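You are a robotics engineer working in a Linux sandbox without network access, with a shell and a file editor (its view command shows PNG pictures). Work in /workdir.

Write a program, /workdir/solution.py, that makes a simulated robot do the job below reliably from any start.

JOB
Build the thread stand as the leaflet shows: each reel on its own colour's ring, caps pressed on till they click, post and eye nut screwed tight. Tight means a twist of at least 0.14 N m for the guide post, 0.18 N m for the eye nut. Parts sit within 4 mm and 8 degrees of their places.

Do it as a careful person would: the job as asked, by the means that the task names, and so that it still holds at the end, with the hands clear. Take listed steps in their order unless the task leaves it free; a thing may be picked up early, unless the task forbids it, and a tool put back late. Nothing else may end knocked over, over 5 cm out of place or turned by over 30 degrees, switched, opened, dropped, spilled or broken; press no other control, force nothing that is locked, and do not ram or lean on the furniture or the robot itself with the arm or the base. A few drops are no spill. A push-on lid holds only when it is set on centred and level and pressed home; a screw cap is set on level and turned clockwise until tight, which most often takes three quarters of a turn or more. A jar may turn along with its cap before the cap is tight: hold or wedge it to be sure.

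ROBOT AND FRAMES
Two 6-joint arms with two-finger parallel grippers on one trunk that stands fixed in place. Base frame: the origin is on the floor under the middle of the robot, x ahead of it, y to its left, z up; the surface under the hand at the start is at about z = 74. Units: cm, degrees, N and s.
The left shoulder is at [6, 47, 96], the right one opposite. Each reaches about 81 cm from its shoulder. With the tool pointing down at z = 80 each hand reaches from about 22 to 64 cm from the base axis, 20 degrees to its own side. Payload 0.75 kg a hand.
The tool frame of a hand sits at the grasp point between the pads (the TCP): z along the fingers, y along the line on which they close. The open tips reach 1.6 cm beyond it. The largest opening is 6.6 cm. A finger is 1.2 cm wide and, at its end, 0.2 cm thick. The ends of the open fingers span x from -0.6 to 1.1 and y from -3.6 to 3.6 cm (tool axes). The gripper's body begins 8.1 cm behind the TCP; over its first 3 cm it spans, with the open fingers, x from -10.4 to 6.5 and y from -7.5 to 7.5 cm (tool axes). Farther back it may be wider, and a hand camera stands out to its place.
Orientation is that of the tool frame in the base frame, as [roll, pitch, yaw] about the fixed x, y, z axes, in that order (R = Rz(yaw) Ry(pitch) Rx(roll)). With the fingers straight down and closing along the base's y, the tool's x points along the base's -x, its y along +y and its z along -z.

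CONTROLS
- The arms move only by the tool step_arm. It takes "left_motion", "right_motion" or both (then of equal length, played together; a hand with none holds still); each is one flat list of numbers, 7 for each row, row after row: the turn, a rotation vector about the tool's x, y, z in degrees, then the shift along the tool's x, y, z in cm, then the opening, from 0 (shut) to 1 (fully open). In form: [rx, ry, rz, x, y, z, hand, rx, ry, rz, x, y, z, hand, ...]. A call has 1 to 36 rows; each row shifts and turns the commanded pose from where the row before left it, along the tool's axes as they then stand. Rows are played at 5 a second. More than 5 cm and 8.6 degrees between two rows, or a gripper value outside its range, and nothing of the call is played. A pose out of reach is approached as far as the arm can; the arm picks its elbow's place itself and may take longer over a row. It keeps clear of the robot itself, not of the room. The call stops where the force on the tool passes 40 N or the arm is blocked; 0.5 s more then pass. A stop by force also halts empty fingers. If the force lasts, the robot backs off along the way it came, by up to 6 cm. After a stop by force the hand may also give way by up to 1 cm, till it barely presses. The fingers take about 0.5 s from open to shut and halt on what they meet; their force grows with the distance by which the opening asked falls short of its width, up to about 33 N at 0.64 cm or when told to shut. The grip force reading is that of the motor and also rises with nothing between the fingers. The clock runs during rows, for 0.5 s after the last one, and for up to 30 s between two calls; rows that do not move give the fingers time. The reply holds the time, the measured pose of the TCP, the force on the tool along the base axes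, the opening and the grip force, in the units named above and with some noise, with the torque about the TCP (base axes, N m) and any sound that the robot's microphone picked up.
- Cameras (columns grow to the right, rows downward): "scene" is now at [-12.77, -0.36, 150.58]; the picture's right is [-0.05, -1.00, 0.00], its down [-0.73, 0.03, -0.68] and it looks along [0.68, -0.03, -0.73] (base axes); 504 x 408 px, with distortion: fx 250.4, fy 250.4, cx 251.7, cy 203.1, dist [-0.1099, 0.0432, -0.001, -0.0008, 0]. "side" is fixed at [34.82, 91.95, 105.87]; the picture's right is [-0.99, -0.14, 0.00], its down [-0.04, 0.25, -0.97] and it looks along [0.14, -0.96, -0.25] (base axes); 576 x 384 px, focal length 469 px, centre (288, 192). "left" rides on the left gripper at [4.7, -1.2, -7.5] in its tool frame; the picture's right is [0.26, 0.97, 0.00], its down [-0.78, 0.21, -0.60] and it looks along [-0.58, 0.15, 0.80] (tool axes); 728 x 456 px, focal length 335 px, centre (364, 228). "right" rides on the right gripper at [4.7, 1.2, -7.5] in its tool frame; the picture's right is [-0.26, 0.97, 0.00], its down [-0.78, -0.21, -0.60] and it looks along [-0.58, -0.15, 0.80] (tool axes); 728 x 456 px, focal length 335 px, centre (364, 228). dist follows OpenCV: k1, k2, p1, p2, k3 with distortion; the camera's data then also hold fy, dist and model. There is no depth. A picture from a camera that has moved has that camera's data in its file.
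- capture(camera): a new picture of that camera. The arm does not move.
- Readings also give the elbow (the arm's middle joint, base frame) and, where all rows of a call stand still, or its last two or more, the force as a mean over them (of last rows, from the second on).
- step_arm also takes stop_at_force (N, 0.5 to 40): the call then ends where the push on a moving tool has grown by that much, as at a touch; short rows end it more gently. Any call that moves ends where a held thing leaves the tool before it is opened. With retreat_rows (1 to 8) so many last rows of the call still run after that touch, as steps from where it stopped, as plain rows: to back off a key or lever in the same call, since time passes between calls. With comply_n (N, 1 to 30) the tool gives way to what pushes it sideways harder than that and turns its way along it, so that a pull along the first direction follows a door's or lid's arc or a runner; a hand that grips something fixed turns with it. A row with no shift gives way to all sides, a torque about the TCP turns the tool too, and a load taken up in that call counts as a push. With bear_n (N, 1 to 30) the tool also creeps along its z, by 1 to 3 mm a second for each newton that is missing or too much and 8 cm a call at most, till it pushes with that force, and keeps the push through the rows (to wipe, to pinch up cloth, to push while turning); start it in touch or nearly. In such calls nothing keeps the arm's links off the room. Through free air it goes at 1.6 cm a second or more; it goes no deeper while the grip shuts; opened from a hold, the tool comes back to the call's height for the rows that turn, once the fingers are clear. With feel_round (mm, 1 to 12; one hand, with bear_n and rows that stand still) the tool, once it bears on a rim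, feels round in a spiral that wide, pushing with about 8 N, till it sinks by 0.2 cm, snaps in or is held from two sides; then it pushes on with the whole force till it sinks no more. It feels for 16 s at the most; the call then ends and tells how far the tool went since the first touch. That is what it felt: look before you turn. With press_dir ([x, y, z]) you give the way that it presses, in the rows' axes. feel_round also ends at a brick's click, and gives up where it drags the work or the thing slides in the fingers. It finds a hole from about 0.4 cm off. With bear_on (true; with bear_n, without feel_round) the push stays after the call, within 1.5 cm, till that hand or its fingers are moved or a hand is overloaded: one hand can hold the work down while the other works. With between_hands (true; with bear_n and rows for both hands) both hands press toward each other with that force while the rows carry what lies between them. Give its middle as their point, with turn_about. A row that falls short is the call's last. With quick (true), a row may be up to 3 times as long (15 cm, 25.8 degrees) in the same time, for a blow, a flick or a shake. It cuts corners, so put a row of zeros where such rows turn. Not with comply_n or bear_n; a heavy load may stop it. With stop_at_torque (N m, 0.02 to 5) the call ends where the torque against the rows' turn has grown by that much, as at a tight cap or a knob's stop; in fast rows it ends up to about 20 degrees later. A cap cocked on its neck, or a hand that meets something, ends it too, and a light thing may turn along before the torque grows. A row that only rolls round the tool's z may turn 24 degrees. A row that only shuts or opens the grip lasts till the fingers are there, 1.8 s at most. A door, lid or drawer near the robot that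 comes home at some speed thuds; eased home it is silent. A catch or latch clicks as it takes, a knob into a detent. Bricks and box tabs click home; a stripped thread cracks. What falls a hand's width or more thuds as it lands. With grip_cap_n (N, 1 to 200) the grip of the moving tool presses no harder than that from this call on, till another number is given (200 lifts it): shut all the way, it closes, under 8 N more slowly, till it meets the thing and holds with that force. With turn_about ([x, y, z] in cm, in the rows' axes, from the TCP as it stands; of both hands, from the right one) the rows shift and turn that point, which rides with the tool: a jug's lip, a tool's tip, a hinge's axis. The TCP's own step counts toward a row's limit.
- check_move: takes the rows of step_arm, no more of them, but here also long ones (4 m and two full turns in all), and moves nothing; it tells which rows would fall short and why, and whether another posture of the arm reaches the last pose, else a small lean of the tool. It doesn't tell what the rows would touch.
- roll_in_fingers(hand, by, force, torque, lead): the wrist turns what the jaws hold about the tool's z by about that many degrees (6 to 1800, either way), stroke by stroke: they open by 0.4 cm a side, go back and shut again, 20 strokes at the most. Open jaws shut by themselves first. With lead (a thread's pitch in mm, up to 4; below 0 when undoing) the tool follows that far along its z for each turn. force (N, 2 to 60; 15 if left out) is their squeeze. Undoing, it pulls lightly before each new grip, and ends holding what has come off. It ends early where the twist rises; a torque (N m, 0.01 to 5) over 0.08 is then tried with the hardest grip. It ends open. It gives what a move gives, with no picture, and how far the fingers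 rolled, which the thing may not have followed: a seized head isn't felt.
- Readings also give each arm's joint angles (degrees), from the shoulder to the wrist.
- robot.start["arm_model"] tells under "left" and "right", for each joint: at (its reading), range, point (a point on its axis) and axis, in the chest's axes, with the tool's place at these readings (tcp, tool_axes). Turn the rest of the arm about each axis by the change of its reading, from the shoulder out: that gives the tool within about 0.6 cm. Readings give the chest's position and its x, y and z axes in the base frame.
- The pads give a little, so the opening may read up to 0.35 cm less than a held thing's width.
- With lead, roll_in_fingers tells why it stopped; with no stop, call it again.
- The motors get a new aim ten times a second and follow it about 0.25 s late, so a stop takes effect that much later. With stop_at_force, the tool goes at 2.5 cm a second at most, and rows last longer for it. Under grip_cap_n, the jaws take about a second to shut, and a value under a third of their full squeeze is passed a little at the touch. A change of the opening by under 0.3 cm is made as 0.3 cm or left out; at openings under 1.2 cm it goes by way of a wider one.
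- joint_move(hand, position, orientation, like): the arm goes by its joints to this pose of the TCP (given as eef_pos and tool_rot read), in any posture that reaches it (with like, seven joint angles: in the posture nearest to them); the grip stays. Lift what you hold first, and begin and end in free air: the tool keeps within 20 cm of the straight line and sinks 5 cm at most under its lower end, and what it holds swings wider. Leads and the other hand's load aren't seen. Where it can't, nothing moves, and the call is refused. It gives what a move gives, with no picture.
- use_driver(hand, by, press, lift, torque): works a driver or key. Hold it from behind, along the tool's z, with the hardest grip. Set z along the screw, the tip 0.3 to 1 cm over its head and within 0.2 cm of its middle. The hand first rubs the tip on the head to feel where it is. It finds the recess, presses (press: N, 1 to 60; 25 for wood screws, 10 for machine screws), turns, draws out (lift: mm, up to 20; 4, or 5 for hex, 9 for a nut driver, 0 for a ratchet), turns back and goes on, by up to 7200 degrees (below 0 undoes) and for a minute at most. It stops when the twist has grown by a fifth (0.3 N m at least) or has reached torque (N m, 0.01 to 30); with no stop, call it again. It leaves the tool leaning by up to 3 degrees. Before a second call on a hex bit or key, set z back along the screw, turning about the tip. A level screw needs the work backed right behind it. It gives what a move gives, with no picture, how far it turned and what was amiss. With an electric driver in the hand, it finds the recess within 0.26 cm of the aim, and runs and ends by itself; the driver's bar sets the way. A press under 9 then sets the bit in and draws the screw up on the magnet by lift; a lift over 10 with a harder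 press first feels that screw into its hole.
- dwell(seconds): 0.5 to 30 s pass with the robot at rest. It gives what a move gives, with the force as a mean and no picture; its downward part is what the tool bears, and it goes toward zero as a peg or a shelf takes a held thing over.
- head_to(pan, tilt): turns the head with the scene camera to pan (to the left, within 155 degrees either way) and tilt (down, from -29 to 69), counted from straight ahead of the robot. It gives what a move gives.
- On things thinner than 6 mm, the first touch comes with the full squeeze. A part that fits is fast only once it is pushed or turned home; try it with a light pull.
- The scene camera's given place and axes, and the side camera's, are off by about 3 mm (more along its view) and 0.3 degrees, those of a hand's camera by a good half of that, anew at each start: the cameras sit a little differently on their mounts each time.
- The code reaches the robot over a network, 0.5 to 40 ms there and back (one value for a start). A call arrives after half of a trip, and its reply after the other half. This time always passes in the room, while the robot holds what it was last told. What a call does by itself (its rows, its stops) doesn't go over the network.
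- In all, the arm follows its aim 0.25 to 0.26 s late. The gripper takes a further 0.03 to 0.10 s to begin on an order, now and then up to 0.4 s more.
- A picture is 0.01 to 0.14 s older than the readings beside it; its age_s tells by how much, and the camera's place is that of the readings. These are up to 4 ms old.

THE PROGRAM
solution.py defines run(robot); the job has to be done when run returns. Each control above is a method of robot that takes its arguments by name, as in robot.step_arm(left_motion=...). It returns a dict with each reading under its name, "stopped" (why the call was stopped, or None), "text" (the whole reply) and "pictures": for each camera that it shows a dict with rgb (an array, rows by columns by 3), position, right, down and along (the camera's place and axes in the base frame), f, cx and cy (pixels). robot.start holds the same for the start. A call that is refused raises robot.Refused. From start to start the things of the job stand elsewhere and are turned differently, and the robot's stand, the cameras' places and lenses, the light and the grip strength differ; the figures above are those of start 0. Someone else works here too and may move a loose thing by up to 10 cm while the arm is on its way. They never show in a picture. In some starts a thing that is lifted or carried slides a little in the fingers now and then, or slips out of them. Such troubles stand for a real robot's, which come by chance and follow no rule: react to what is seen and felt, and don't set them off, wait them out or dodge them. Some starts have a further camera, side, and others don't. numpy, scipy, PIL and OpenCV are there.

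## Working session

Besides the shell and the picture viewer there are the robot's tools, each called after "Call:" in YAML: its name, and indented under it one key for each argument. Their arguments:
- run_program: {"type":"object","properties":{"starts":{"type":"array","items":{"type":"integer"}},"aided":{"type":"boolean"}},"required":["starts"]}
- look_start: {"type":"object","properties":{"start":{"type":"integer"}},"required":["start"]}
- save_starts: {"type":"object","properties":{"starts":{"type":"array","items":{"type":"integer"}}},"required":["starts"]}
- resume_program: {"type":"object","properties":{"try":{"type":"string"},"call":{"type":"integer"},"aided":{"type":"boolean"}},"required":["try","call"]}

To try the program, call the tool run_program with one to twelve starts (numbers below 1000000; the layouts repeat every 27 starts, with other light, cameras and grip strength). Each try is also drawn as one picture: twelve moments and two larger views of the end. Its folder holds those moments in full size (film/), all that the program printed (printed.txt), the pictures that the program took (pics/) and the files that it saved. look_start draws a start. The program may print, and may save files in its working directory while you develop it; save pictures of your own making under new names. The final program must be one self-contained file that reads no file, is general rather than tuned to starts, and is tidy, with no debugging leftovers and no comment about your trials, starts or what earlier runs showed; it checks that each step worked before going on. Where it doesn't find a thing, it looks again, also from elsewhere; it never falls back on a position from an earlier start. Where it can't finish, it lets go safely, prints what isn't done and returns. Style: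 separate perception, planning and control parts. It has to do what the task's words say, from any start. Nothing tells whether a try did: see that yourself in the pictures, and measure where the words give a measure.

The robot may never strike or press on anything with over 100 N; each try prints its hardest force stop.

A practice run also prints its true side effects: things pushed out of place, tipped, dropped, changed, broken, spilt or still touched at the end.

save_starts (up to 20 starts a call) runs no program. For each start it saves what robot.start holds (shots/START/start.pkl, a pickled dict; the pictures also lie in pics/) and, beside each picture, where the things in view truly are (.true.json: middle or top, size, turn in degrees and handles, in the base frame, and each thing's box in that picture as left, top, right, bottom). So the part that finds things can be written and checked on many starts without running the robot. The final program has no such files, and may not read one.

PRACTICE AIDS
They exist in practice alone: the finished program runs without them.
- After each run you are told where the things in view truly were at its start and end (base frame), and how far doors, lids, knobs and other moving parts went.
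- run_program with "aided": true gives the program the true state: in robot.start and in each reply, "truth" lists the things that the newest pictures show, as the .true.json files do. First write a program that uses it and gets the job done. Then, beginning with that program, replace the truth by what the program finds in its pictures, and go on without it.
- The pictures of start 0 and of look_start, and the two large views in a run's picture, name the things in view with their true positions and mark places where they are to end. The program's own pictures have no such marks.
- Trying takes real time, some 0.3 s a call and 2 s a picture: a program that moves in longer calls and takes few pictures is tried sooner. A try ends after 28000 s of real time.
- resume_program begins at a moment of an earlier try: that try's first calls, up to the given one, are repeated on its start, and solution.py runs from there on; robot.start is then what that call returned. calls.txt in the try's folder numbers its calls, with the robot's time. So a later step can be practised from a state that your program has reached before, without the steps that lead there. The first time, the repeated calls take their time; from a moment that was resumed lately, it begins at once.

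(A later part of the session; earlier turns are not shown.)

Call:
run_program:
  starts: [279,280,285,286,287,291,295,271,281]
  aided: true

```text
start 279: the program ran to its end; ended at 1698 s after 993 calls; force stops 0; side effects: none; picture: runs/020_start279/film.png
truly, at the start (base frame, cm): thread stand base middle [54.2, -4.0, 77.2], turned 96.0 degrees; spindle middle [56.5, 21.5, 79.4], turned -90.0 degrees; teal silk reel middle [65.8, -35.5, 76.0], turned 0.0 degrees; spindle middle [56.5, 16.5, 79.4], turned -90.0 degrees; silver silk reel middle [37.5, -6.4, 76.5], turned 4.0 degrees; spindle middle [56.5, 11.5, 79.4], turned -90.0 degrees; blue silk reel middle [59.0, 32.9, 75.4], turned -101.0 degrees; spindle middle [56.5, 6.5, 79.4], turned -90.0 degrees; green silk reel middle [65.1, -41.1, 76.2], turned 0.0 degrees; tension disc middle [61.6, -24.0, 75.5], turned 155.0 degrees; reel cap middle [63.0, 21.1, 75.7], turned -168.0 degrees; reel cap middle [40.4, 32.0, 74.6], turned -176.0 degrees; reel cap middle [42.1, -45.8, 74.6], turned -112.0 degrees; reel cap middle [49.2, -41.5, 75.7], turned 150.0 degrees; guide post middle [56.5, -21.5, 82.7], turned -90.0 degrees; eye nut middle [54.6, -40.1, 76.4], turned 158.0 degrees
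truly, at the end (base frame, cm): thread stand base middle [41.5, -6.8, 77.2], turned 89.0 degrees; spindle middle [45.8, -2.7, 81.0], turned -106.0 degrees; teal silk reel middle [45.5, -11.1, 81.2], turned -91.0 degrees; spindle middle [37.2, -10.9, 81.0], turned -113.0 degrees; silver silk reel middle [45.9, -2.6, 81.2], turned -32.0 degrees; spindle middle [37.4, -2.5, 81.0], turned -104.0 degrees; blue silk reel middle [37.4, -2.6, 81.2], turned -100.0 degrees; spindle middle [45.6, -11.1, 81.0], turned -139.0 degrees; green silk reel middle [37.2, -11.0, 81.2], turned -7.0 degrees; tension disc middle [41.5, -6.9, 92.3], turned -176.0 degrees; reel cap middle [45.8, -2.7, 84.9], turned 163.0 degrees; reel cap middle [37.2, -10.9, 84.9], turned -6.0 degrees; reel cap middle [37.4, -2.5, 84.9], turned 169.0 degrees; reel cap middle [45.6, -11.1, 84.9], turned -174.0 degrees; guide post middle [41.5, -6.8, 85.9], turned 1.0 degrees; eye nut middle [41.5, -6.8, 94.3], turned 1.0 degrees
#908 t1580 Setback: the fingers missed the nut.
#993 t1698 The thread stand is built.
#993 t1698 tries s1s1s1s3r1r1r1r1c1c1c1c1p1d1n1 wall 3829 cpu 222 rss 339

start 280: the program ran to its end; ended at 2202 s after 1211 calls; force stops 0; side effects: creel eye is still touched; picture: runs/020_start280/film.png
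truly, at the start (base frame, cm): thread stand base middle [53.5, 2.0, 77.2], turned -172.0 degrees; spindle middle [56.5, 31.5, 79.4], turned -90.0 degrees; teal silk reel middle [38.6, -13.9, 76.5], turned -2.0 degrees; spindle middle [56.5, 26.5, 79.4], turned -90.0 degrees; silver silk reel middle [41.9, 16.5, 76.5], turned -1.0 degrees; spindle middle [56.5, 21.5, 79.4], turned -90.0 degrees; blue silk reel middle [48.8, 34.0, 76.5], turned -2.0 degrees; spindle middle [56.5, 16.5, 79.4], turned -90.0 degrees; green silk reel middle [48.9, -10.8, 76.5], turned -1.0 degrees; tension disc middle [61.2, -23.6, 75.5], turned -83.0 degrees; reel cap middle [62.6, 33.2, 75.7], turned -126.0 degrees; reel cap middle [54.9, 41.2, 74.6], turned 128.0 degrees; reel cap middle [54.9, -19.5, 75.7], turned -49.0 degrees; reel cap middle [47.5, -28.8, 75.7], turned 75.0 degrees; guide post middle [56.5, -11.5, 82.7], turned -90.0 degrees; eye nut middle [55.0, -32.8, 75.7], turned -77.0 degrees
truly, at the end (base frame, cm): thread stand base middle [38.9, -8.9, 77.2], turned -168.0 degrees; spindle middle [42.1, -3.9, 81.0], turned -128.0 degrees; teal silk reel middle [41.9, -3.9, 81.2], turned 157.0 degrees; spindle middle [35.6, -13.9, 81.0], turned -154.0 degrees; silver silk reel middle [33.9, -5.7, 81.2], turned 117.0 degrees; spindle middle [33.8, -5.6, 81.0], turned -124.0 degrees; blue silk reel middle [35.7, -13.9, 81.2], turned 156.0 degrees; spindle middle [43.9, -12.1, 81.0], turned -120.0 degrees; green silk reel middle [43.9, -12.0, 81.2], turned -75.0 degrees; tension disc middle [38.9, -8.9, 92.3], turned -65.0 degrees; reel cap middle [35.6, -13.9, 84.9], turned -161.0 degrees; reel cap middle [33.8, -5.6, 84.9], turned 157.0 degrees; reel cap middle [42.1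, -3.9, 84.9], turned -26.0 degrees; reel cap middle [43.9, -12.1, 84.9], turned 91.0 degrees; guide post middle [38.9, -8.9, 85.9], turned -118.0 degrees; eye nut middle [38.9, -8.9, 94.3], turned -106.0 degrees
#643 t1201 Setback: the left hand stopped: out of reach.
#691 t1293 Setback: the base wasn't where it had been.
#1095 t2018 Setback: the right hand stopped: stopped in row 4 (right hand): the held thing left the tool; the commanded pose is now the measured one.
#1104 t2036 Setback: the base wasn't where it had been.
#1137 t2081 Setback: the right hand stopped: stopped in row 2 (right hand): the held thing left the tool; the commanded pose is now the measured one.
#1154 t2108 Setback: the right hand stopped: stopped in row 4 (right hand): the held thing left the tool; the commanded pose is now the measured one.
#1163 t2125 Setback: the base wasn't where it had been.
#1183 t2156 Setback: the right hand stopped: stopped in row 4 (right hand): the held thing left the tool; the commanded pose is now the measured one.
#1197 t2177 Setback: the right hand stopped: stopped in row 2 (right hand): the held thing left the tool; the commanded pose is now the measured one.
#1211 t2202 rc/m_hand.py", line 223, in relax
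    self.play([self.goal + self.sag], 1)
    ~~~~~~~~~^^^^^^^^^^^^^^^^^^^^^^^^^^^
  File "/workdir/src/m_hand.py", line 89, in play
    reply = self.robot.step_arm(**{self.side + "_motion": motion}, **options)
  File "<string>", line 22, in f
SystemExit: time limit

#1211 t2202 tries s1s2s1s2r1r1r1r1c1c1c1c1p1d1n1 wall 4920 cpu 447 rss 321

start 285: the program ran to its end; ended at 2005 s after 1214 calls; force stops 0; side effects: none; picture: runs/020_start285/film.png
truly, at the start (base frame, cm): thread stand base middle [50.0, -2.0, 77.2], turned -114.0 degrees; spindle middle [51.5, 26.5, 79.4], turned -90.0 degrees; teal silk reel middle [33.0, -12.5, 76.5], turned -1.0 degrees; spindle middle [51.5, 21.5, 79.4], turned -90.0 degrees; silver silk reel middle [47.5, 11.2, 76.5], turned -1.0 degrees; spindle middle [51.5, 16.5, 79.4], turned -90.0 degrees; blue silk reel middle [46.4, 35.7, 75.4], turned -168.0 degrees; spindle middle [51.5, 11.5, 79.4], turned -90.0 degrees; green silk reel middle [56.7, -34.1, 76.5], turned -1.0 degrees; tension disc middle [50.8, -25.4, 75.5], turned 78.0 degrees; reel cap middle [55.4, 36.2, 74.6], turned -164.0 degrees; reel cap middle [37.4, 30.7, 75.7], turned 169.0 degrees; reel cap middle [32.1, -3.3, 75.7], turned 89.0 degrees; reel cap middle [42.2, -33.3, 75.7], turned 93.0 degrees; guide post middle [51.5, -16.5, 82.7], turned -90.0 degrees; eye nut middle [48.8, -34.0, 76.4], turned 71.0 degrees
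truly, at the end (base frame, cm): thread stand base middle [35.4, -2.3, 77.2], turned -128.0 degrees; spindle middle [41.3, -1.6, 81.0], turned -81.0 degrees; teal silk reel middle [34.6, 3.6, 81.2], turned -127.0 degrees; spindle middle [36.1, -8.2, 81.0], turned -116.0 degrees; silver silk reel middle [29.5, -3.1, 81.2], turned 53.0 degrees; spindle middle [34.7, 3.7, 81.0], turned -113.0 degrees; blue silk reel middle [36.0, -8.1, 81.2], turned 18.0 degrees; spindle middle [29.5, -3.0, 81.0], turned -113.0 degrees; green silk reel middle [41.2, -1.6, 81.2], turned -66.0 degrees; tension disc middle [35.5, -2.2, 92.3], turned 87.0 degrees; reel cap middle [29.5, -3.0, 84.9], turned 76.0 degrees; reel cap middle [34.7, 3.7, 84.9], turned 132.0 degrees; reel cap middle [41.3, -1.6, 84.9], turned 73.0 degrees; reel cap middle [36.1, -8.2, 84.9], turned 116.0 degrees; guide post middle [35.4, -2.3, 85.9], turned -92.0 degrees; eye nut middle [35.4, -2.3, 94.3], turned -29.0 degrees
#423 t799 Setback: the base wasn't where it had been.
#657 t1137 Setback: the left hand stopped: out of reach.
#705 t1233 Setback: the base wasn't where it had been.
#1055 t1746 Setback: the nut won't go in.
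#1214 t2004 The thread stand is built.
#1214 t2004 tries s1s4s1s1r1r1r1r1c1c1c1c1p1d1n1 wall 4762 cpu 277 rss 345

start 286: the program ran to its end; ended at 501 s after 163 calls; force stops 0; side effects: none; picture: runs/020_start286/film.png
truly, at the start (base frame, cm): thread stand base middle [33.5, 13.9, 77.2], turned -88.0 degrees; spindle middle [51.5, 21.5, 79.4], turned -90.0 degrees; teal silk reel middle [46.2, -17.8, 76.5], turned 159.0 degrees; spindle middle [51.5, 16.5, 79.4], turned -90.0 degrees; silver silk reel middle [45.3, 11.5, 76.5], turned 160.0 degrees; spindle middle [51.5, 11.5, 79.4], turned -90.0 degrees; blue silk reel middle [51.2, 30.8, 75.4], turned 23.0 degrees; spindle middle [51.5, 6.5, 79.4], turned -90.0 degrees; green silk reel middle [66.1, -43.2, 75.4], turned 145.0 degrees; tension disc middle [56.9, -19.0, 75.5], turned -114.0 degrees; reel cap middle [32.6, -14.3, 75.7], turned 180.0 degrees; reel cap middle [35.1, 32.8, 74.6], turned -9.0 degrees; reel cap middle [39.3, -31.6, 75.7], turned 18.0 degrees; reel cap middle [46.8, -46.3, 74.6], turned -156.0 degrees; guide post middle [51.5, -21.5, 82.7], turned -90.0 degrees; eye nut middle [42.5, -38.9, 76.4], turned 115.0 degrees
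truly, at the end (base frame, cm): thread stand base middle [33.5, 13.9, 77.2], turned -88.0 degrees; spindle middle [51.5, 21.5, 79.4], turned -90.0 degrees; teal silk reel middle [46.2, -17.8, 76.5], turned 159.0 degrees; spindle middle [51.5, 16.5, 79.4], turned -90.0 degrees; silver silk reel middle [45.3, 11.5, 76.5], turned 160.0 degrees; spindle middle [51.5, 11.5, 79.4], turned -90.0 degrees; blue silk reel middle [51.2, 30.8, 75.4], turned 23.0 degrees; spindle middle [51.5, 6.5, 79.4], turned -90.0 degrees; green silk reel middle [66.1, -43.2, 75.4], turned 145.0 degrees; tension disc middle [56.9, -19.0, 75.5], turned -114.0 degrees; reel cap middle [32.6, -14.3, 75.7], turned 180.0 degrees; reel cap middle [35.1, 32.8, 74.6], turned -9.0 degrees; reel cap middle [39.3, -31.6, 75.7], turned 18.0 degrees; reel cap middle [46.8, -46.3, 74.6], turned -156.0 degrees; guide post middle [51.5, -21.5, 82.7], turned -90.0 degrees; eye nut middle [42.5, -38.9, 76.4], turned 115.0 degrees
#88 t305 Setback: no hand can get at the reel.
#95 t318 Setback: no hand can get at the reel.
#102 t334 Setback: no hand can get at the reel.
#109 t348 Setback: no hand can get at the reel.
#116 t361 Setback: no hand can get at the reel.
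#123 t375 Setback: no hand can get at the reel.
#130 t390 Setback: no hand can get at the reel.
#137 t404 Setback: no hand can get at the reel.
#144 t418 Setback: no hand can get at the reel.
#151 t434 Setback: no hand can get at the reel.
#162 t493 Giving up: no hand can get at the reel.
#163 t500 Not done: spindle in the blue ring, spindle in the green ring, spindle in the silver ring, spindle in the teal ring, blue reel, green reel, silver reel, teal reel, cap on the blue reel, cap on the green reel, cap on the silver reel, cap on the teal reel, guide post, tension disc, eye nut.
#163 t500 tries  wall 1004 cpu 225 rss 330

start 287: the program ran to its end; ended at 1926 s after 1258 calls; force stops 0; side effects: none; picture: runs/020_start287/film.png
truly, at the start (base frame, cm): thread stand base middle [46.0, 3.8, 77.2], turned -176.0 degrees; spindle middle [51.5, 31.5, 79.4], turned -90.0 degrees; teal silk reel middle [33.2, -26.0, 76.5], turned 7.0 degrees; spindle middle [51.5, 26.5, 79.4], turned -90.0 degrees; silver silk reel middle [31.9, 5.6, 76.5], turned 27.0 degrees; spindle middle [51.5, 21.5, 79.4], turned -90.0 degrees; blue silk reel middle [37.5, 31.7, 76.5], turned 7.0 degrees; spindle middle [51.5, 16.5, 79.4], turned -90.0 degrees; green silk reel middle [32.5, -2.1, 76.5], turned 7.0 degrees; tension disc middle [53.8, -23.3, 75.5], turned -33.0 degrees; reel cap middle [41.9, 22.0, 75.7], turned -100.0 degrees; reel cap middle [51.9, 38.2, 75.2], turned -31.0 degrees; reel cap middle [47.0, -9.9, 75.7], turned -84.0 degrees; reel cap middle [50.4, -36.6, 74.6], turned -10.0 degrees; guide post middle [51.5, -11.5, 82.7], turned -90.0 degrees; eye nut middle [44.6, -35.1, 75.6], turned -57.0 degrees
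truly, at the end (base frame, cm): thread stand base middle [34.6, -5.1, 77.2], turned 175.0 degrees; spindle middle [39.1, -1.3, 81.0], turned -133.0 degrees; teal silk reel middle [39.0, -1.3, 81.2], turned -175.0 degrees; spindle middle [38.4, -9.6, 81.0], turned -129.0 degrees; silver silk reel middle [30.9, -0.5, 81.2], turned 21.0 degrees; spindle middle [30.0, -8.9, 81.0], turned -140.0 degrees; blue silk reel middle [30.0, -8.8, 81.2], turned 175.0 degrees; spindle middle [30.8, -0.5, 81.0], turned -112.0 degrees; green silk reel middle [38.3, -9.6, 81.2], turned -77.0 degrees; tension disc middle [34.6, -5.1, 92.3], turned -47.0 degrees; reel cap middle [39.1, -1.3, 84.9], turned -126.0 degrees; reel cap middle [30.8, -0.5, 84.9], turned -170.0 degrees; reel cap middle [30.0, -8.9, 84.9], turned 124.0 degrees; reel cap middle [38.4, -9.6, 84.9], turned 17.0 degrees; guide post middle [34.6, -5.1, 85.9], turned 142.0 degrees; eye nut middle [34.6, -5.1, 94.3], turned -71.0 degrees
#464 t824 Setback: the cap wasn't where it had been.
#847 t1387 Setback: the nut isn't between the fingers as it should be.
#1144 t1771 Setback: the right hand stopped: stopped in row 4 (right hand): the held thing left the tool; the commanded pose is now the measured one.
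#1153 t1788 Setback: the base wasn't where it had been.
#1196 t1841 Setback: the right hand stopped: stopped in row 2 (right hand): the held thing left the tool; the commanded pose is now the measured one.
#1205 t1858 Setback: the base wasn't where it had been.
#1258 t1925 The thread stand is built.
#1258 t1925 tries s1s1s2s1r1r1r1r1c1c1c1c1p1d1 wall 4729 cpu 201 rss 335

start 291: the program ran to its end; ended at 1805 s after 1052 calls; force stops 0; side effects: none; picture: runs/020_start291/film.png
truly, at the start (base frame, cm): thread stand base middle [47.7, -7.0, 77.2], turned -90.0 degrees; spindle middle [51.6, 22.0, 79.4], turned -90.0 degrees; teal silk reel middle [34.5, -20.7, 76.5], turned -2.0 degrees; spindle middle [51.6, 17.0, 79.4], turned -90.0 degrees; silver silk reel middle [39.7, 11.6, 76.5], turned -2.0 degrees; spindle middle [51.6, 12.0, 79.4], turned -90.0 degrees; blue silk reel middle [50.3, 34.3, 75.4], turned -70.0 degrees; spindle middle [51.6, 7.0, 79.4], turned -90.0 degrees; green silk reel middle [39.9, -33.2, 76.5], turned -2.0 degrees; tension disc middle [57.2, -18.3, 75.5], turned -156.0 degrees; reel cap middle [31.7, 25.6, 75.7], turned -96.0 degrees; reel cap middle [44.1, 28.5, 75.2], turned -64.0 degrees; reel cap middle [25.9, -26.4, 74.6], turned -47.0 degrees; reel cap middle [54.6, -41.0, 75.7], turned -168.0 degrees; guide post middle [51.7, -21.0, 82.7], turned -90.0 degrees; eye nut middle [45.5, -38.4, 76.4], turned 88.0 degrees
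truly, at the end (base frame, cm): thread stand base middle [36.4, -2.9, 77.2], turned -87.0 degrees; spindle middle [40.8, -7.0, 81.0], turned -100.0 degrees; teal silk reel middle [32.0, 1.2, 81.2], turned -102.0 degrees; spindle middle [40.4, 1.5, 81.0], turned -103.0 degrees; silver silk reel middle [32.3, -7.3, 81.2], turned -165.0 degrees; spindle middle [32.4, -7.3, 81.0], turned -122.0 degrees; blue silk reel middle [40.7, -6.9, 81.2], turned -81.0 degrees; spindle middle [32.1, 1.1, 81.0], turned -117.0 degrees; green silk reel middle [40.4, 1.4, 81.2], turned -48.0 degrees; tension disc middle [36.4, -2.9, 92.3], turned 26.0 degrees; reel cap middle [40.4, 1.5, 84.9], turned -78.0 degrees; reel cap middle [32.4, -7.3, 84.9], turned 130.0 degrees; reel cap middle [32.1, 1.1, 84.9], turned 9.0 degrees; reel cap middle [40.8, -7.0, 84.9], turned -118.0 degrees; guide post middle [36.4, -2.9, 85.9], turned -69.0 degrees; eye nut middle [11.5, -14.2, 5.5], turned 120.0 degrees
#425 t767 Setback: the cap lies otherwise than planned for.
#830 t1391 Setback: the nut won't go in.
#906 t1531 Setback: the fingers missed the nut.
#923 t1561 Setback: the right hand stopped: stopped in row 2 (right hand): the held thing left the tool; the commanded pose is now the measured one.
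#939 t1591 Setback: the fingers missed the nut.
#955 t1620 Setback: the fingers missed the nut.
#971 t1649 Setback: the fingers missed the nut.
#985 t1676 Setback: the fingers missed the nut.
#1003 t1708 Setback: the fingers missed the nut.
#1020 t1739 Setback: the fingers missed the nut.
#1036 t1768 Setback: the fingers missed the nut.
#1050 t1794 Giving up: the fingers missed the nut.
#1052 t1804 Not done: eye nut.
#1052 t1804 tries s1s1s1s1r1r1r1r1c1c1c1c1p1d1n1 wall 3816 cpu 247 rss 328

start 295: the program ran to its end; ended at 1735 s after 995 calls; force stops 0; side effects: none; picture: runs/020_start295/film.png
truly, at the start (base frame, cm): thread stand base middle [54.5, 0.3, 77.2], turned 96.0 degrees; spindle middle [56.5, 31.5, 79.4], turned -90.0 degrees; teal silk reel middle [51.2, -22.4, 76.5], turned -5.0 degrees; spindle middle [56.5, 26.5, 79.4], turned -90.0 degrees; silver silk reel middle [34.9, 2.5, 76.5], turned 178.0 degrees; spindle middle [56.5, 21.5, 79.4], turned -90.0 degrees; blue silk reel middle [50.9, 33.9, 76.5], turned -5.0 degrees; spindle middle [56.5, 16.5, 79.4], turned -90.0 degrees; green silk reel middle [63.6, -28.4, 76.5], turned 2.0 degrees; tension disc middle [63.1, -18.0, 75.5], turned 114.0 degrees; reel cap middle [36.3, -11.2, 75.7], turned -121.0 degrees; reel cap middle [43.6, 42.2, 74.6], turned -177.0 degrees; reel cap middle [35.7, -30.2, 75.7], turned -22.0 degrees; reel cap middle [48.7, -36.8, 74.6], turned -46.0 degrees; guide post middle [56.5, -11.5, 82.7], turned -90.0 degrees; eye nut middle [59.2, -33.6, 75.5], turned -100.0 degrees
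truly, at the end (base frame, cm): thread stand base middle [41.1, -7.5, 77.2], turned 105.0 degrees; spindle middle [44.1, -2.4, 81.0], turned -122.0 degrees; teal silk reel middle [46.1, -10.6, 81.2], turned -87.0 degrees; spindle middle [36.0, -4.5, 81.0], turned -136.0 degrees; silver silk reel middle [44.0, -2.4, 81.2], turned -91.0 degrees; spindle middle [38.1, -12.7, 81.0], turned -151.0 degrees; blue silk reel middle [35.9, -4.6, 81.2], turned -179.0 degrees; spindle middle [46.2, -10.5, 81.0], turned -132.0 degrees; green silk reel middle [38.1, -12.7, 81.2], turned -61.0 degrees; tension disc middle [41.1, -7.5, 92.3], turned 125.0 degrees; reel cap middle [46.2, -10.5, 84.9], turned -162.0 degrees; reel cap middle [36.0, -4.5, 84.9], turned 91.0 degrees; reel cap middle [44.1, -2.4, 84.9], turned -111.0 degrees; reel cap middle [38.1, -12.7, 84.9], turned -9.0 degrees; guide post middle [41.1, -7.5, 85.9], turned -90.0 degrees; eye nut middle [41.1, -7.5, 94.3], turned 147.0 degrees
#519 t967 Setback: the cap wasn't where it had been.
#842 t1475 Setback: the nut won't go in.
#995 t1735 The thread stand is built.
#995 t1735 tries s1s1s1s1r1r1r1r1c1c1c1c1p1d1n1 wall 4056 cpu 325 rss 340

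start 271: the program ran to its end; ended at 653 s after 337 calls; force stops 0; side effects: none; picture: runs/020_start271/film.png
truly, at the start (base frame, cm): thread stand base middle [48.1, -6.3, 77.2], turned -175.0 degrees; spindle middle [51.5, 21.5, 79.4], turned -90.0 degrees; teal silk reel middle [36.6, -24.5, 76.5], turned 1.0 degrees; spindle middle [51.5, 16.5, 79.4], turned -90.0 degrees; silver silk reel middle [45.5, 15.5, 76.5], turned 1.0 degrees; spindle middle [51.5, 11.5, 79.4], turned -90.0 degrees; blue silk reel middle [33.6, 35.4, 75.4], turned -86.0 degrees; spindle middle [51.5, 6.5, 79.4], turned -90.0 degrees; green silk reel middle [66.9, -30.8, 75.4], turned -147.0 degrees; tension disc middle [57.3, -24.2, 75.5], turned 177.0 degrees; reel cap middle [42.5, 8.3, 75.7], turned -78.0 degrees; reel cap middle [49.0, 30.8, 74.6], turned -51.0 degrees; reel cap middle [47.1, -24.7, 75.7], turned -64.0 degrees; reel cap middle [53.6, -38.0, 75.7], turned 57.0 degrees; guide post middle [51.5, -21.5, 82.7], turned -90.0 degrees; eye nut middle [46.7, -41.1, 76.4], turned 22.0 degrees
truly, at the end (base frame, cm): thread stand base middle [37.9, -7.0, 77.2], turned -179.0 degrees; spindle middle [42.0, -2.7, 81.0], turned -108.0 degrees; teal silk reel middle [36.6, -24.5, 76.5], turned -179.0 degrees; spindle middle [33.8, -11.3, 81.0], turned -130.0 degrees; silver silk reel middle [45.5, 15.5, 76.5], turned -178.0 degrees; spindle middle [33.6, -2.8, 81.0], turned -106.0 degrees; blue silk reel middle [33.6, 35.4, 75.4], turned -86.0 degrees; spindle middle [42.2, -11.1, 81.0], turned -149.0 degrees; green silk reel middle [66.9, -30.8, 75.4], turned -147.0 degrees; tension disc middle [57.3, -24.2, 75.5], turned 177.0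 degrees; reel cap middle [42.5, 8.3, 75.7], turned -78.0 degrees; reel cap middle [49.0, 30.8, 74.6], turned -51.0 degrees; reel cap middle [47.1, -24.7, 75.7], turned -64.0 degrees; reel cap middle [53.6, -38.0, 75.7], turned 57.0 degrees; guide post middle [51.5, -21.5, 82.7], turned -90.0 degrees; eye nut middle [46.7, -40.9, 76.4], turned 69.0 degrees
#264 t512 Setback: no hand can get at the reel.
#271 t524 Setback: no hand can get at the reel.
#278 t537 Setback: no hand can get at the reel.
#285 t551 Setback: no hand can get at the reel.
#292 t564 Setback: no hand can get at the reel.
#299 t576 Setback: no hand can get at the reel.
#306 t589 Setback: no hand can get at the reel.
#313 t602 Setback: no hand can get at the reel.
#320 t616 Setback: no hand can get at the reel.
#327 t630 Setback: no hand can get at the reel.
#336 t647 Giving up: no hand can get at the reel.
#337 t653 Not done: green reel, teal reel, blue reel, silver reel, cap on the green reel, cap on the teal reel, cap on the blue reel, cap on the silver reel, guide post, tension disc, eye nut.
#337 t653 tries s1s4s1s1 wall 1304 cpu 154 rss 280

start 281: the program ran to its end; ended at 1838 s after 1071 calls; force stops 0; side effects: none; picture: runs/020_start281/film.png
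truly, at the start (base frame, cm): thread stand base middle [47.9, 2.5, 77.2], turned -176.0 degrees; spindle middle [50.7, 31.4, 79.4], turned -90.0 degrees; teal silk reel middle [30.8, -23.2, 76.5], turned 118.0 degrees; spindle middle [50.7, 26.4, 79.4], turned -90.0 degrees; silver silk reel middle [33.7, 17.7, 76.5], turned 0.0 degrees; spindle middle [50.7, 21.4, 79.4], turned -90.0 degrees; blue silk reel middle [37.1, 33.8, 76.5], turned 0.0 degrees; spindle middle [50.7, 16.4, 79.4], turned -90.0 degrees; green silk reel middle [38.7, -29.7, 76.5], turned 0.0 degrees; tension disc middle [56.4, -23.9, 75.5], turned -43.0 degrees; reel cap middle [45.2, -8.5, 75.7], turned 127.0 degrees; reel cap middle [49.8, 37.9, 75.2], turned 180.0 degrees; reel cap middle [33.2, -14.0, 75.7], turned 142.0 degrees; reel cap middle [45.4, -24.6, 75.7], turned -94.0 degrees; guide post middle [50.7, -11.6, 82.7], turned -90.0 degrees; eye nut middle [51.0, -34.7, 74.9], turned -116.0 degrees
truly, at the end (base frame, cm): thread stand base middle [35.3, -0.6, 77.2], turned -180.0 degrees; spindle middle [39.5, -4.8, 81.0], turned -135.0 degrees; teal silk reel middle [39.6, 3.5, 81.2], turned 168.0 degrees; spindle middle [39.5, 3.6, 81.0], turned -107.0 degrees; silver silk reel middle [31.0, 3.6, 81.2], turned -160.0 degrees; spindle middle [31.1, -4.9, 81.0], turned -136.0 degrees; blue silk reel middle [31.1, -4.8, 81.2], turned 80.0 degrees; spindle middle [31.1, 3.5, 81.0], turned -116.0 degrees; green silk reel middle [39.5, -4.8, 81.2], turned -89.0 degrees; tension disc middle [35.3, -0.7, 92.3], turned 6.0 degrees; reel cap middle [39.5, 3.5, 85.0], turned 23.0 degrees; reel cap middle [31.1, 3.5, 84.9], turned 18.0 degrees; reel cap middle [31.1, -4.9, 84.9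], turned -171.0 degrees; reel cap middle [39.5, -4.8, 84.9], turned -71.0 degrees; guide post middle [35.3, -0.6, 85.9], turned 19.0 degrees; eye nut middle [35.3, -0.6, 94.3], turned -39.0 degrees
#462 t845 Setback: the cap wasn't where it had been.
#588 t1032 Setback: the left hand doesn't reach there.
#598 t1055 Setback: the left hand stopped: stopped in row 5 (left hand): the held thing left the tool; the commanded pose is now the measured one.
#893 t1554 Setback: the eye nut isn't seen in its place.
#1071 t1837 The thread stand is built.
#1071 t1837 tries s1s1s3s1r1r1r1r1c1c1c1c1p1d1n1n1 wall 4324 cpu 307 rss 330
```

```bash
cd /workdir; for s in 291 280; do echo == $s; awk '/take nut/{f=1} f' runs/020_start$s/log.txt | cut -c1-330 | grep -v "^  File\|^    ~\|^    [a-z_]*[ .(=]" | head -70; done
```

```text
== 291
#675 t1166 take nut right [45.29 -38.58 76.30] [-0.39 0.92 -0.01] lean 48 pitch -42 hold [0.75 0.00 0.65]
#686 t1193 set_down [52.06 -37.63 76.65] [0.00 0.00 1.00] lean 41
#694 t1207 take nut right [51.97 -37.52 76.65] [-0.00 0.00 1.00] lean 0 pitch 0 hold [0.35 0.00 0.30]
#702 t1232 enter eye nut lean 0
    #717 t1255 hover r 0.02 t 0.08 z 0.38 | peck r -0.09 t 0.14 z -0.17 | end r -0.09 t 0.14 z -0.17 False sunk -0.00
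    #725 t1264 hover r 0.04 t 0.04 z 0.50 | peck r -0.06 t 0.10 z -0.20 | end r -0.06 t 0.10 z -0.20 False sunk 0.01
    #732 t1273 hover r 0.09 t -0.04 z 0.19 | peck r -0.04 t 0.08 z -0.16 | end r -0.04 t 0.08 z -0.16 False sunk -0.02
    #752 t1298 hover r 0.08 t 0.08 z 0.42 | peck r 0.11 t 0.07 z 0.03 | end r 0.11 t 0.07 z 0.03 False sunk -0.20
    #760 t1307 hover r -0.06 t -0.04 z 0.62 | peck r -0.12 t 0.01 z -0.19 | end r -0.12 t 0.01 z -0.19 False sunk 0.01
    #770 t1320 hover r 0.18 t 0.00 z 0.49 | peck r 0.10 t -0.03 z -0.05 | end r 0.10 t -0.03 z -0.05 False sunk -0.22
    #780 t1332 hover r -0.14 t -0.07 z 0.25 | peck r -0.11 t 0.08 z -0.17 | end r -0.11 t 0.08 z -0.17 False sunk -0.03
    #791 t1346 hover r 0.04 t -0.21 z 0.61 | peck r -0.03 t -0.23 z 0.04 | end r -0.03 t -0.23 z 0.04 False sunk -0.25
    #798 t1354 hover r 0.02 t 0.15 z 0.56 | peck r -0.03 t 0.04 z -0.18 | end r -0.03 t 0.04 z -0.18 False sunk -0.03
    #807 t1366 hover r 0.25 t -0.14 z 0.56 | peck r 0.22 t -0.17 z 0.06 | end r 0.22 t -0.17 z 0.06 False sunk -0.25
    #813 t1372 hover r -0.18 t 0.09 z 0.35 | peck r -0.17 t 0.01 z -0.16 | end r -0.17 t 0.01 z -0.16 False sunk -0.05
    #820 t1380 hover r 0.07 t 0.23 z 0.57 | peck r -0.07 t 0.15 z -0.16 | end r -0.07 t 0.15 z -0.16 False sunk -0.04
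    #827 t1388 hover r -0.07 t -0.23 z 0.33 | peck r -0.09 t -0.24 z 0.04 | end r -0.09 t -0.24 z 0.04 False sunk -0.25
!!! Setback: the nut won't go in.
#830 t1391 recover [('left', 3.96, None), ('right', 2.37, 'nut')]
#833 t1394 set_down [50.04 -30.63 76.65] [0.00 0.00 1.00] lean 2
#845 t1421 take nut right [50.06 -30.43 76.68] [0.00 0.00 1.00] lean 0 pitch 0 hold [0.35 0.00 0.30]
#855 t1449 enter eye nut lean 0
    #870 t1471 hover r 0.01 t 0.04 z 0.29 | peck r -0.10 t -0.07 z -0.19 | end r -0.10 t -0.07 z -0.19 True sunk 0.21
#879 t1484 screw eye nut lift 0.43
 *0.08    #890 t1504 stroke [36.17 -3.17 93.54] idle 0.08 0.07 0.05 0.10 0.03 0.08 0.07 0.07 -> False j6 150 w 2.39
   #900 step_arm None ['heard: thud']
    #902 t1524 stroke [36.20 -3.03 93.37] idle 0.07!!! Setback: the fingers missed the nut.
#906 t1531 recover [('left', 3.96, None), ('right', 3.96, None)]
#909 t1535 screw eye nut lift 0.35
 *0.08    #919 t1555 stroke [36.18 -3.12 93.55] idle 0.08   #920 step_arm stopped in row 2 (right hand): the held thing left the tool; the commanded pose is now the measured one ['stopped in row 2 (right hand): the held thing left the tool; the commanded pose is now the measured one']
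!!! Setback: the right hand stopped: stopped in row 2 (right hand): the held thing left the tool; the commanded pose is now the measured one.
#923 t1561 recover [('left', 3.96, None), ('right', 4.0, None)]
#926 t1564 screw eye nut lift 0.35
 *0.08    #935 t1583 stroke [36.14 -3.06 93.55] idle 0.08!!! Setback: the fingers missed the nut.
#939 t1591 recover [('left', 3.96, None), ('right', 4.0, None)]
#942 t1594 screw eye nut lift 0.35
 *0.07    #951 t1613 stroke [36.18 -2.99 93.61] idle 0.07!!! Setback: the fingers missed the nut.
#955 t1620 recover [('left', 3.96, None), ('right', 4.0, None)]
#958 t1623 screw eye nut lift 0.35
 *0.07    #967 t1642 stroke [36.17 -3.01 93.62] idle 0.07!!! Setback: the fingers missed the nut.
#971 t1649 recover [('left', 3.96, None), ('right', 4.0, None)]
#974 t1652 screw eye nut lift 0.35
 *0.06    #981 t1668 stroke [36.17 -3.08 93.49] idle 0.07!!! Setback: the fingers missed the nut.
#985 t1676 recover [('left', 3.96, None), ('right', 4.0, None)]
#988 t1679 screw eye nut lift 0.35
 *0.08    #999 t1701 stroke [36.14 -2.96 93.38] idle 0.08!!! Setback: the fingers missed the nut.
#1003 t1708 recover [('left', 3.96, None), ('right', 4.0, None)]
#1006 t1711 screw eye nut lift 0.35
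 *0.08    #1016 t1731 stroke [36.25 -3.10 93.60] idle 0.08!!! Setback: the fingers missed the nut.
#1020 t1739 recover [('left', 3.96, None), ('right', 4.0, None)]
#1023 t1742 screw eye nut lift 0.35
 *0.11    #1032 t1760 stroke [36.26 -3.08 93.59] idle 0.11!!! Setback: the fingers missed the nut.
#1036 t1768 recover [('left', 3.96, None), ('right', 4.0, None)]
#1039 t1771 screw eye nut lift 0.35
 *0.07    #1046 t1787 stroke [36.23 -3.09 93.38] idle 0.07!!! Giving up: the fingers missed the nut.
!!! Not done: eye nut.
== 280
#870 t1557 take nut right [55.38 -34.64 75.10] [0.20 -0.92 -0.35] lean 21 pitch 90 hold [-0.45 0.00 1.10]
#880 t1585 set_down [42.09 -23.01 76.34] [0.87 -0.50 0.00] lean 0
#888 t1597 take nut right [41.85 -23.20 76.39] [0.87 -0.49 0.01] lean 47 pitch -42 hold [0.75 0.00 0.65]
#898 t1631 set_down [48.08 -26.02 76.34] [0.50 -0.87 0.00] lean 53
#910 t1666 study [47.79 -25.86 76.10] 2 + [('nut', [45.9, -24.2, 76.3], 89)] - [] missing []
#910 t1666 take nut right [45.93 -24.15 76.31] [-0.53 0.85 0.00] lean 12 pitch 78 hold [-0.43 0.00 0.93]
#921 t1716 set_down [42.09 -23.01 76.34] [1.00 0.00 0.00] lean 11
#929 t1731 take nut right [41.62 -23.32 76.18] [1.00 0.03 0.00] lean 29 pitch 59 hold [0.00 0.00 0.90]
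#939 t1757 set_down [48.08 -26.02 76.65] [0.00 0.00 1.00] lean 59
#947 t1772 take nut right [47.61 -26.07 76.65] [0.00 0.00 1.00] lean 0 pitch 0 hold [0.35 0.00 0.30]
#959 t1800 enter eye nut lean 0
    #968 t1813 hover r -0.03 t -0.01 z 0.60 | peck r -0.07 t -0.00 z -0.18 | end r -0.07 t -0.00 z -0.18 True sunk 0.19
#977 t1826 screw eye nut lift 0.54
 *0.08    #987 t1844 stroke [40.35 -6.39 93.77] idle 0.08 0.09 0.17 *0.14 0.11 0.09 0.14 *0.12 0.10 0.07 -> False j6 150 w 2.39
    #1003 t1868 stroke [40.25 -6.35 93.69] idle 0.10 0.10 0.11 0.14 0.08 0.11 0.13 0.10 -> False j6 150 w 2.42
    #1016 t1890 stroke [40.29 -6.40 93.40] idle 0.10 0.09 0.14 0.10 0.13 0.10 0.11 0.09 -> False j6 150 w 2.42
    #1028 t1911 stroke [40.27 -6.48 93.39] idle 0.10 0.11 0.13 0.12 0.15 0.11 0.12 0.14 -> False j6 150 w 2.39
    #1041 t1933 stroke [40.37 -6.35 93.46] idle 0.11 0.10 0.13 0.09 0.15 0.15 0.13 0.11 -> False j6 150 w 2.42
    #1054 t1955 stroke [40.33 -6.39 93.30] idle 0.11 0.15 0.15 0.12 0.11 0.11 0.09 0.09 -> False j6 150 w 2.42
    #1068 t1979 stroke [40.31 -6.42 93.12] idle 0.11 0.12 0.13 0.15 0.11 0.13 0.14 0.11 -> False j6 150 w 2.39
    #1081 t2001 stroke [40.27 -6.35 93.27] idle 0.11 0.19 *0.13 0.23 *0.17 0.18 *0.17   #1092 step_arm stopped in row 4 (right hand): the held thing left the tool; the commanded pose is now the measured one ['stopped in row 4 (right hand): the held thing left the tool; the commanded pose is now the measured one']
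!!! Setback: the right hand stopped: stopped in row 4 (right hand): the held thing left the tool; the commanded pose is now the measured one.
#1095 t2018 recover [('left', 4.01, None), ('right', 3.99, None)]
#1098 t2022 screw eye nut lift 0.00
#1104 t2036 relocated [39.37 -7.15 78.30] -77.9
!!! Setback: the base wasn't where it had been.
#1104 t2036 recover [('left', 4.01, None), ('right', 3.99, None)]
#1108 t2040 screw eye nut lift -0.00
 *0.10    #1121 t2063 stroke [39.35 -7.07 93.17] idle 0.10 0.20 *0.19 TIGHTEN 0.24 *0.22 0.26 *0.22 0.01   #1134 step_arm stopped in row 2 (right hand): the held thing left the tool; the commanded pose is now the measured one ['stopped in row 2 (right hand): the held thing left the tool; the commanded pose is now the measured on
!!! Setback: the right hand stopped: stopped in row 2 (right hand): the held thing left the tool; the commanded pose is now the measured one.
#1137 t2081 recover [('left', 4.01, None), ('right', 3.99, None)]
#1140 t2084 screw eye nut lift -0.00
 *0.10    #1147 t2097 stroke [39.55 -7.22 93.13] idle 0.10 0.13 0.01   #1151 step_arm stopped in row 4 (right hand): the held thing left the tool; the commanded pose is now the measured one ['stopped in row 4 (right hand): the held thing left the tool; the commanded pose is now the measured one']
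!!! Setback: the right hand stopped: stopped in row 4 (right hand): the held thing left the tool; the commanded pose is now the measured one.
#1154 t2108 recover [('left', 4.01, None), ('right', 3.99, None)]
#1157 t2112 screw eye nut lift -0.00
#1163 t2125 relocated [39.05 -8.41 78.30] -78.6
!!! Setback: the base wasn't where it had been.
#1163 t2125 recover [('left', 4.01, None), ('right', 3.99, None)]
#1166 t2128 screw eye nut lift -0.00
 *0.09    #1175 t2145 stroke [39.01 -8.41 93.21] idle 0.09 0.14 *0.14   #1180 step_arm stopped in row 4 (right hand): the held thing left the tool; the commanded pose is now the measured one ['stopped in row 4 (right hand): the held thing left the tool; the commanded pose is now the measured one']
!!! Setback: the right hand stopped: stopped in row 4 (right hand): the held thing left the tool; the commanded pose is now the measured one.
#1183 t2156 recover [('left', 4.01, None), ('right', 3.99, None)]
#1186 t2160 screw eye nut lift -0.00
 *0.07    #1193 t2172 stroke [38.81 -8.92 93.31] idle 0.07   #1194 step_arm stopped in row 2 (right hand): the held thing left the tool; the commanded pose is now the measured one ['stopped in row 2 (right hand): the held thing left the tool; the commanded pose is now the measured one']
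!!! Setback: the right hand stopped: stopped in row 2 (right hand): the held thing left the tool; the commanded pose is now the measured one.
#1197 t2177 recover [('left', 4.01, None), ('right', 4.01, None)]
#1200 t2180 screw eye nut lift -0.00
 *0.08    #1208 t2197 stroke [38.87 -8.84 93.26] idle 0.08Traceback (most recent call last):
SystemExit: time limit

During handling of the above exception, another exception occurred:

Traceback (most recent call last):
SystemExit: time limit

!!! rc/m_hand.py", line 223, in relax
SystemExit: time limit
```

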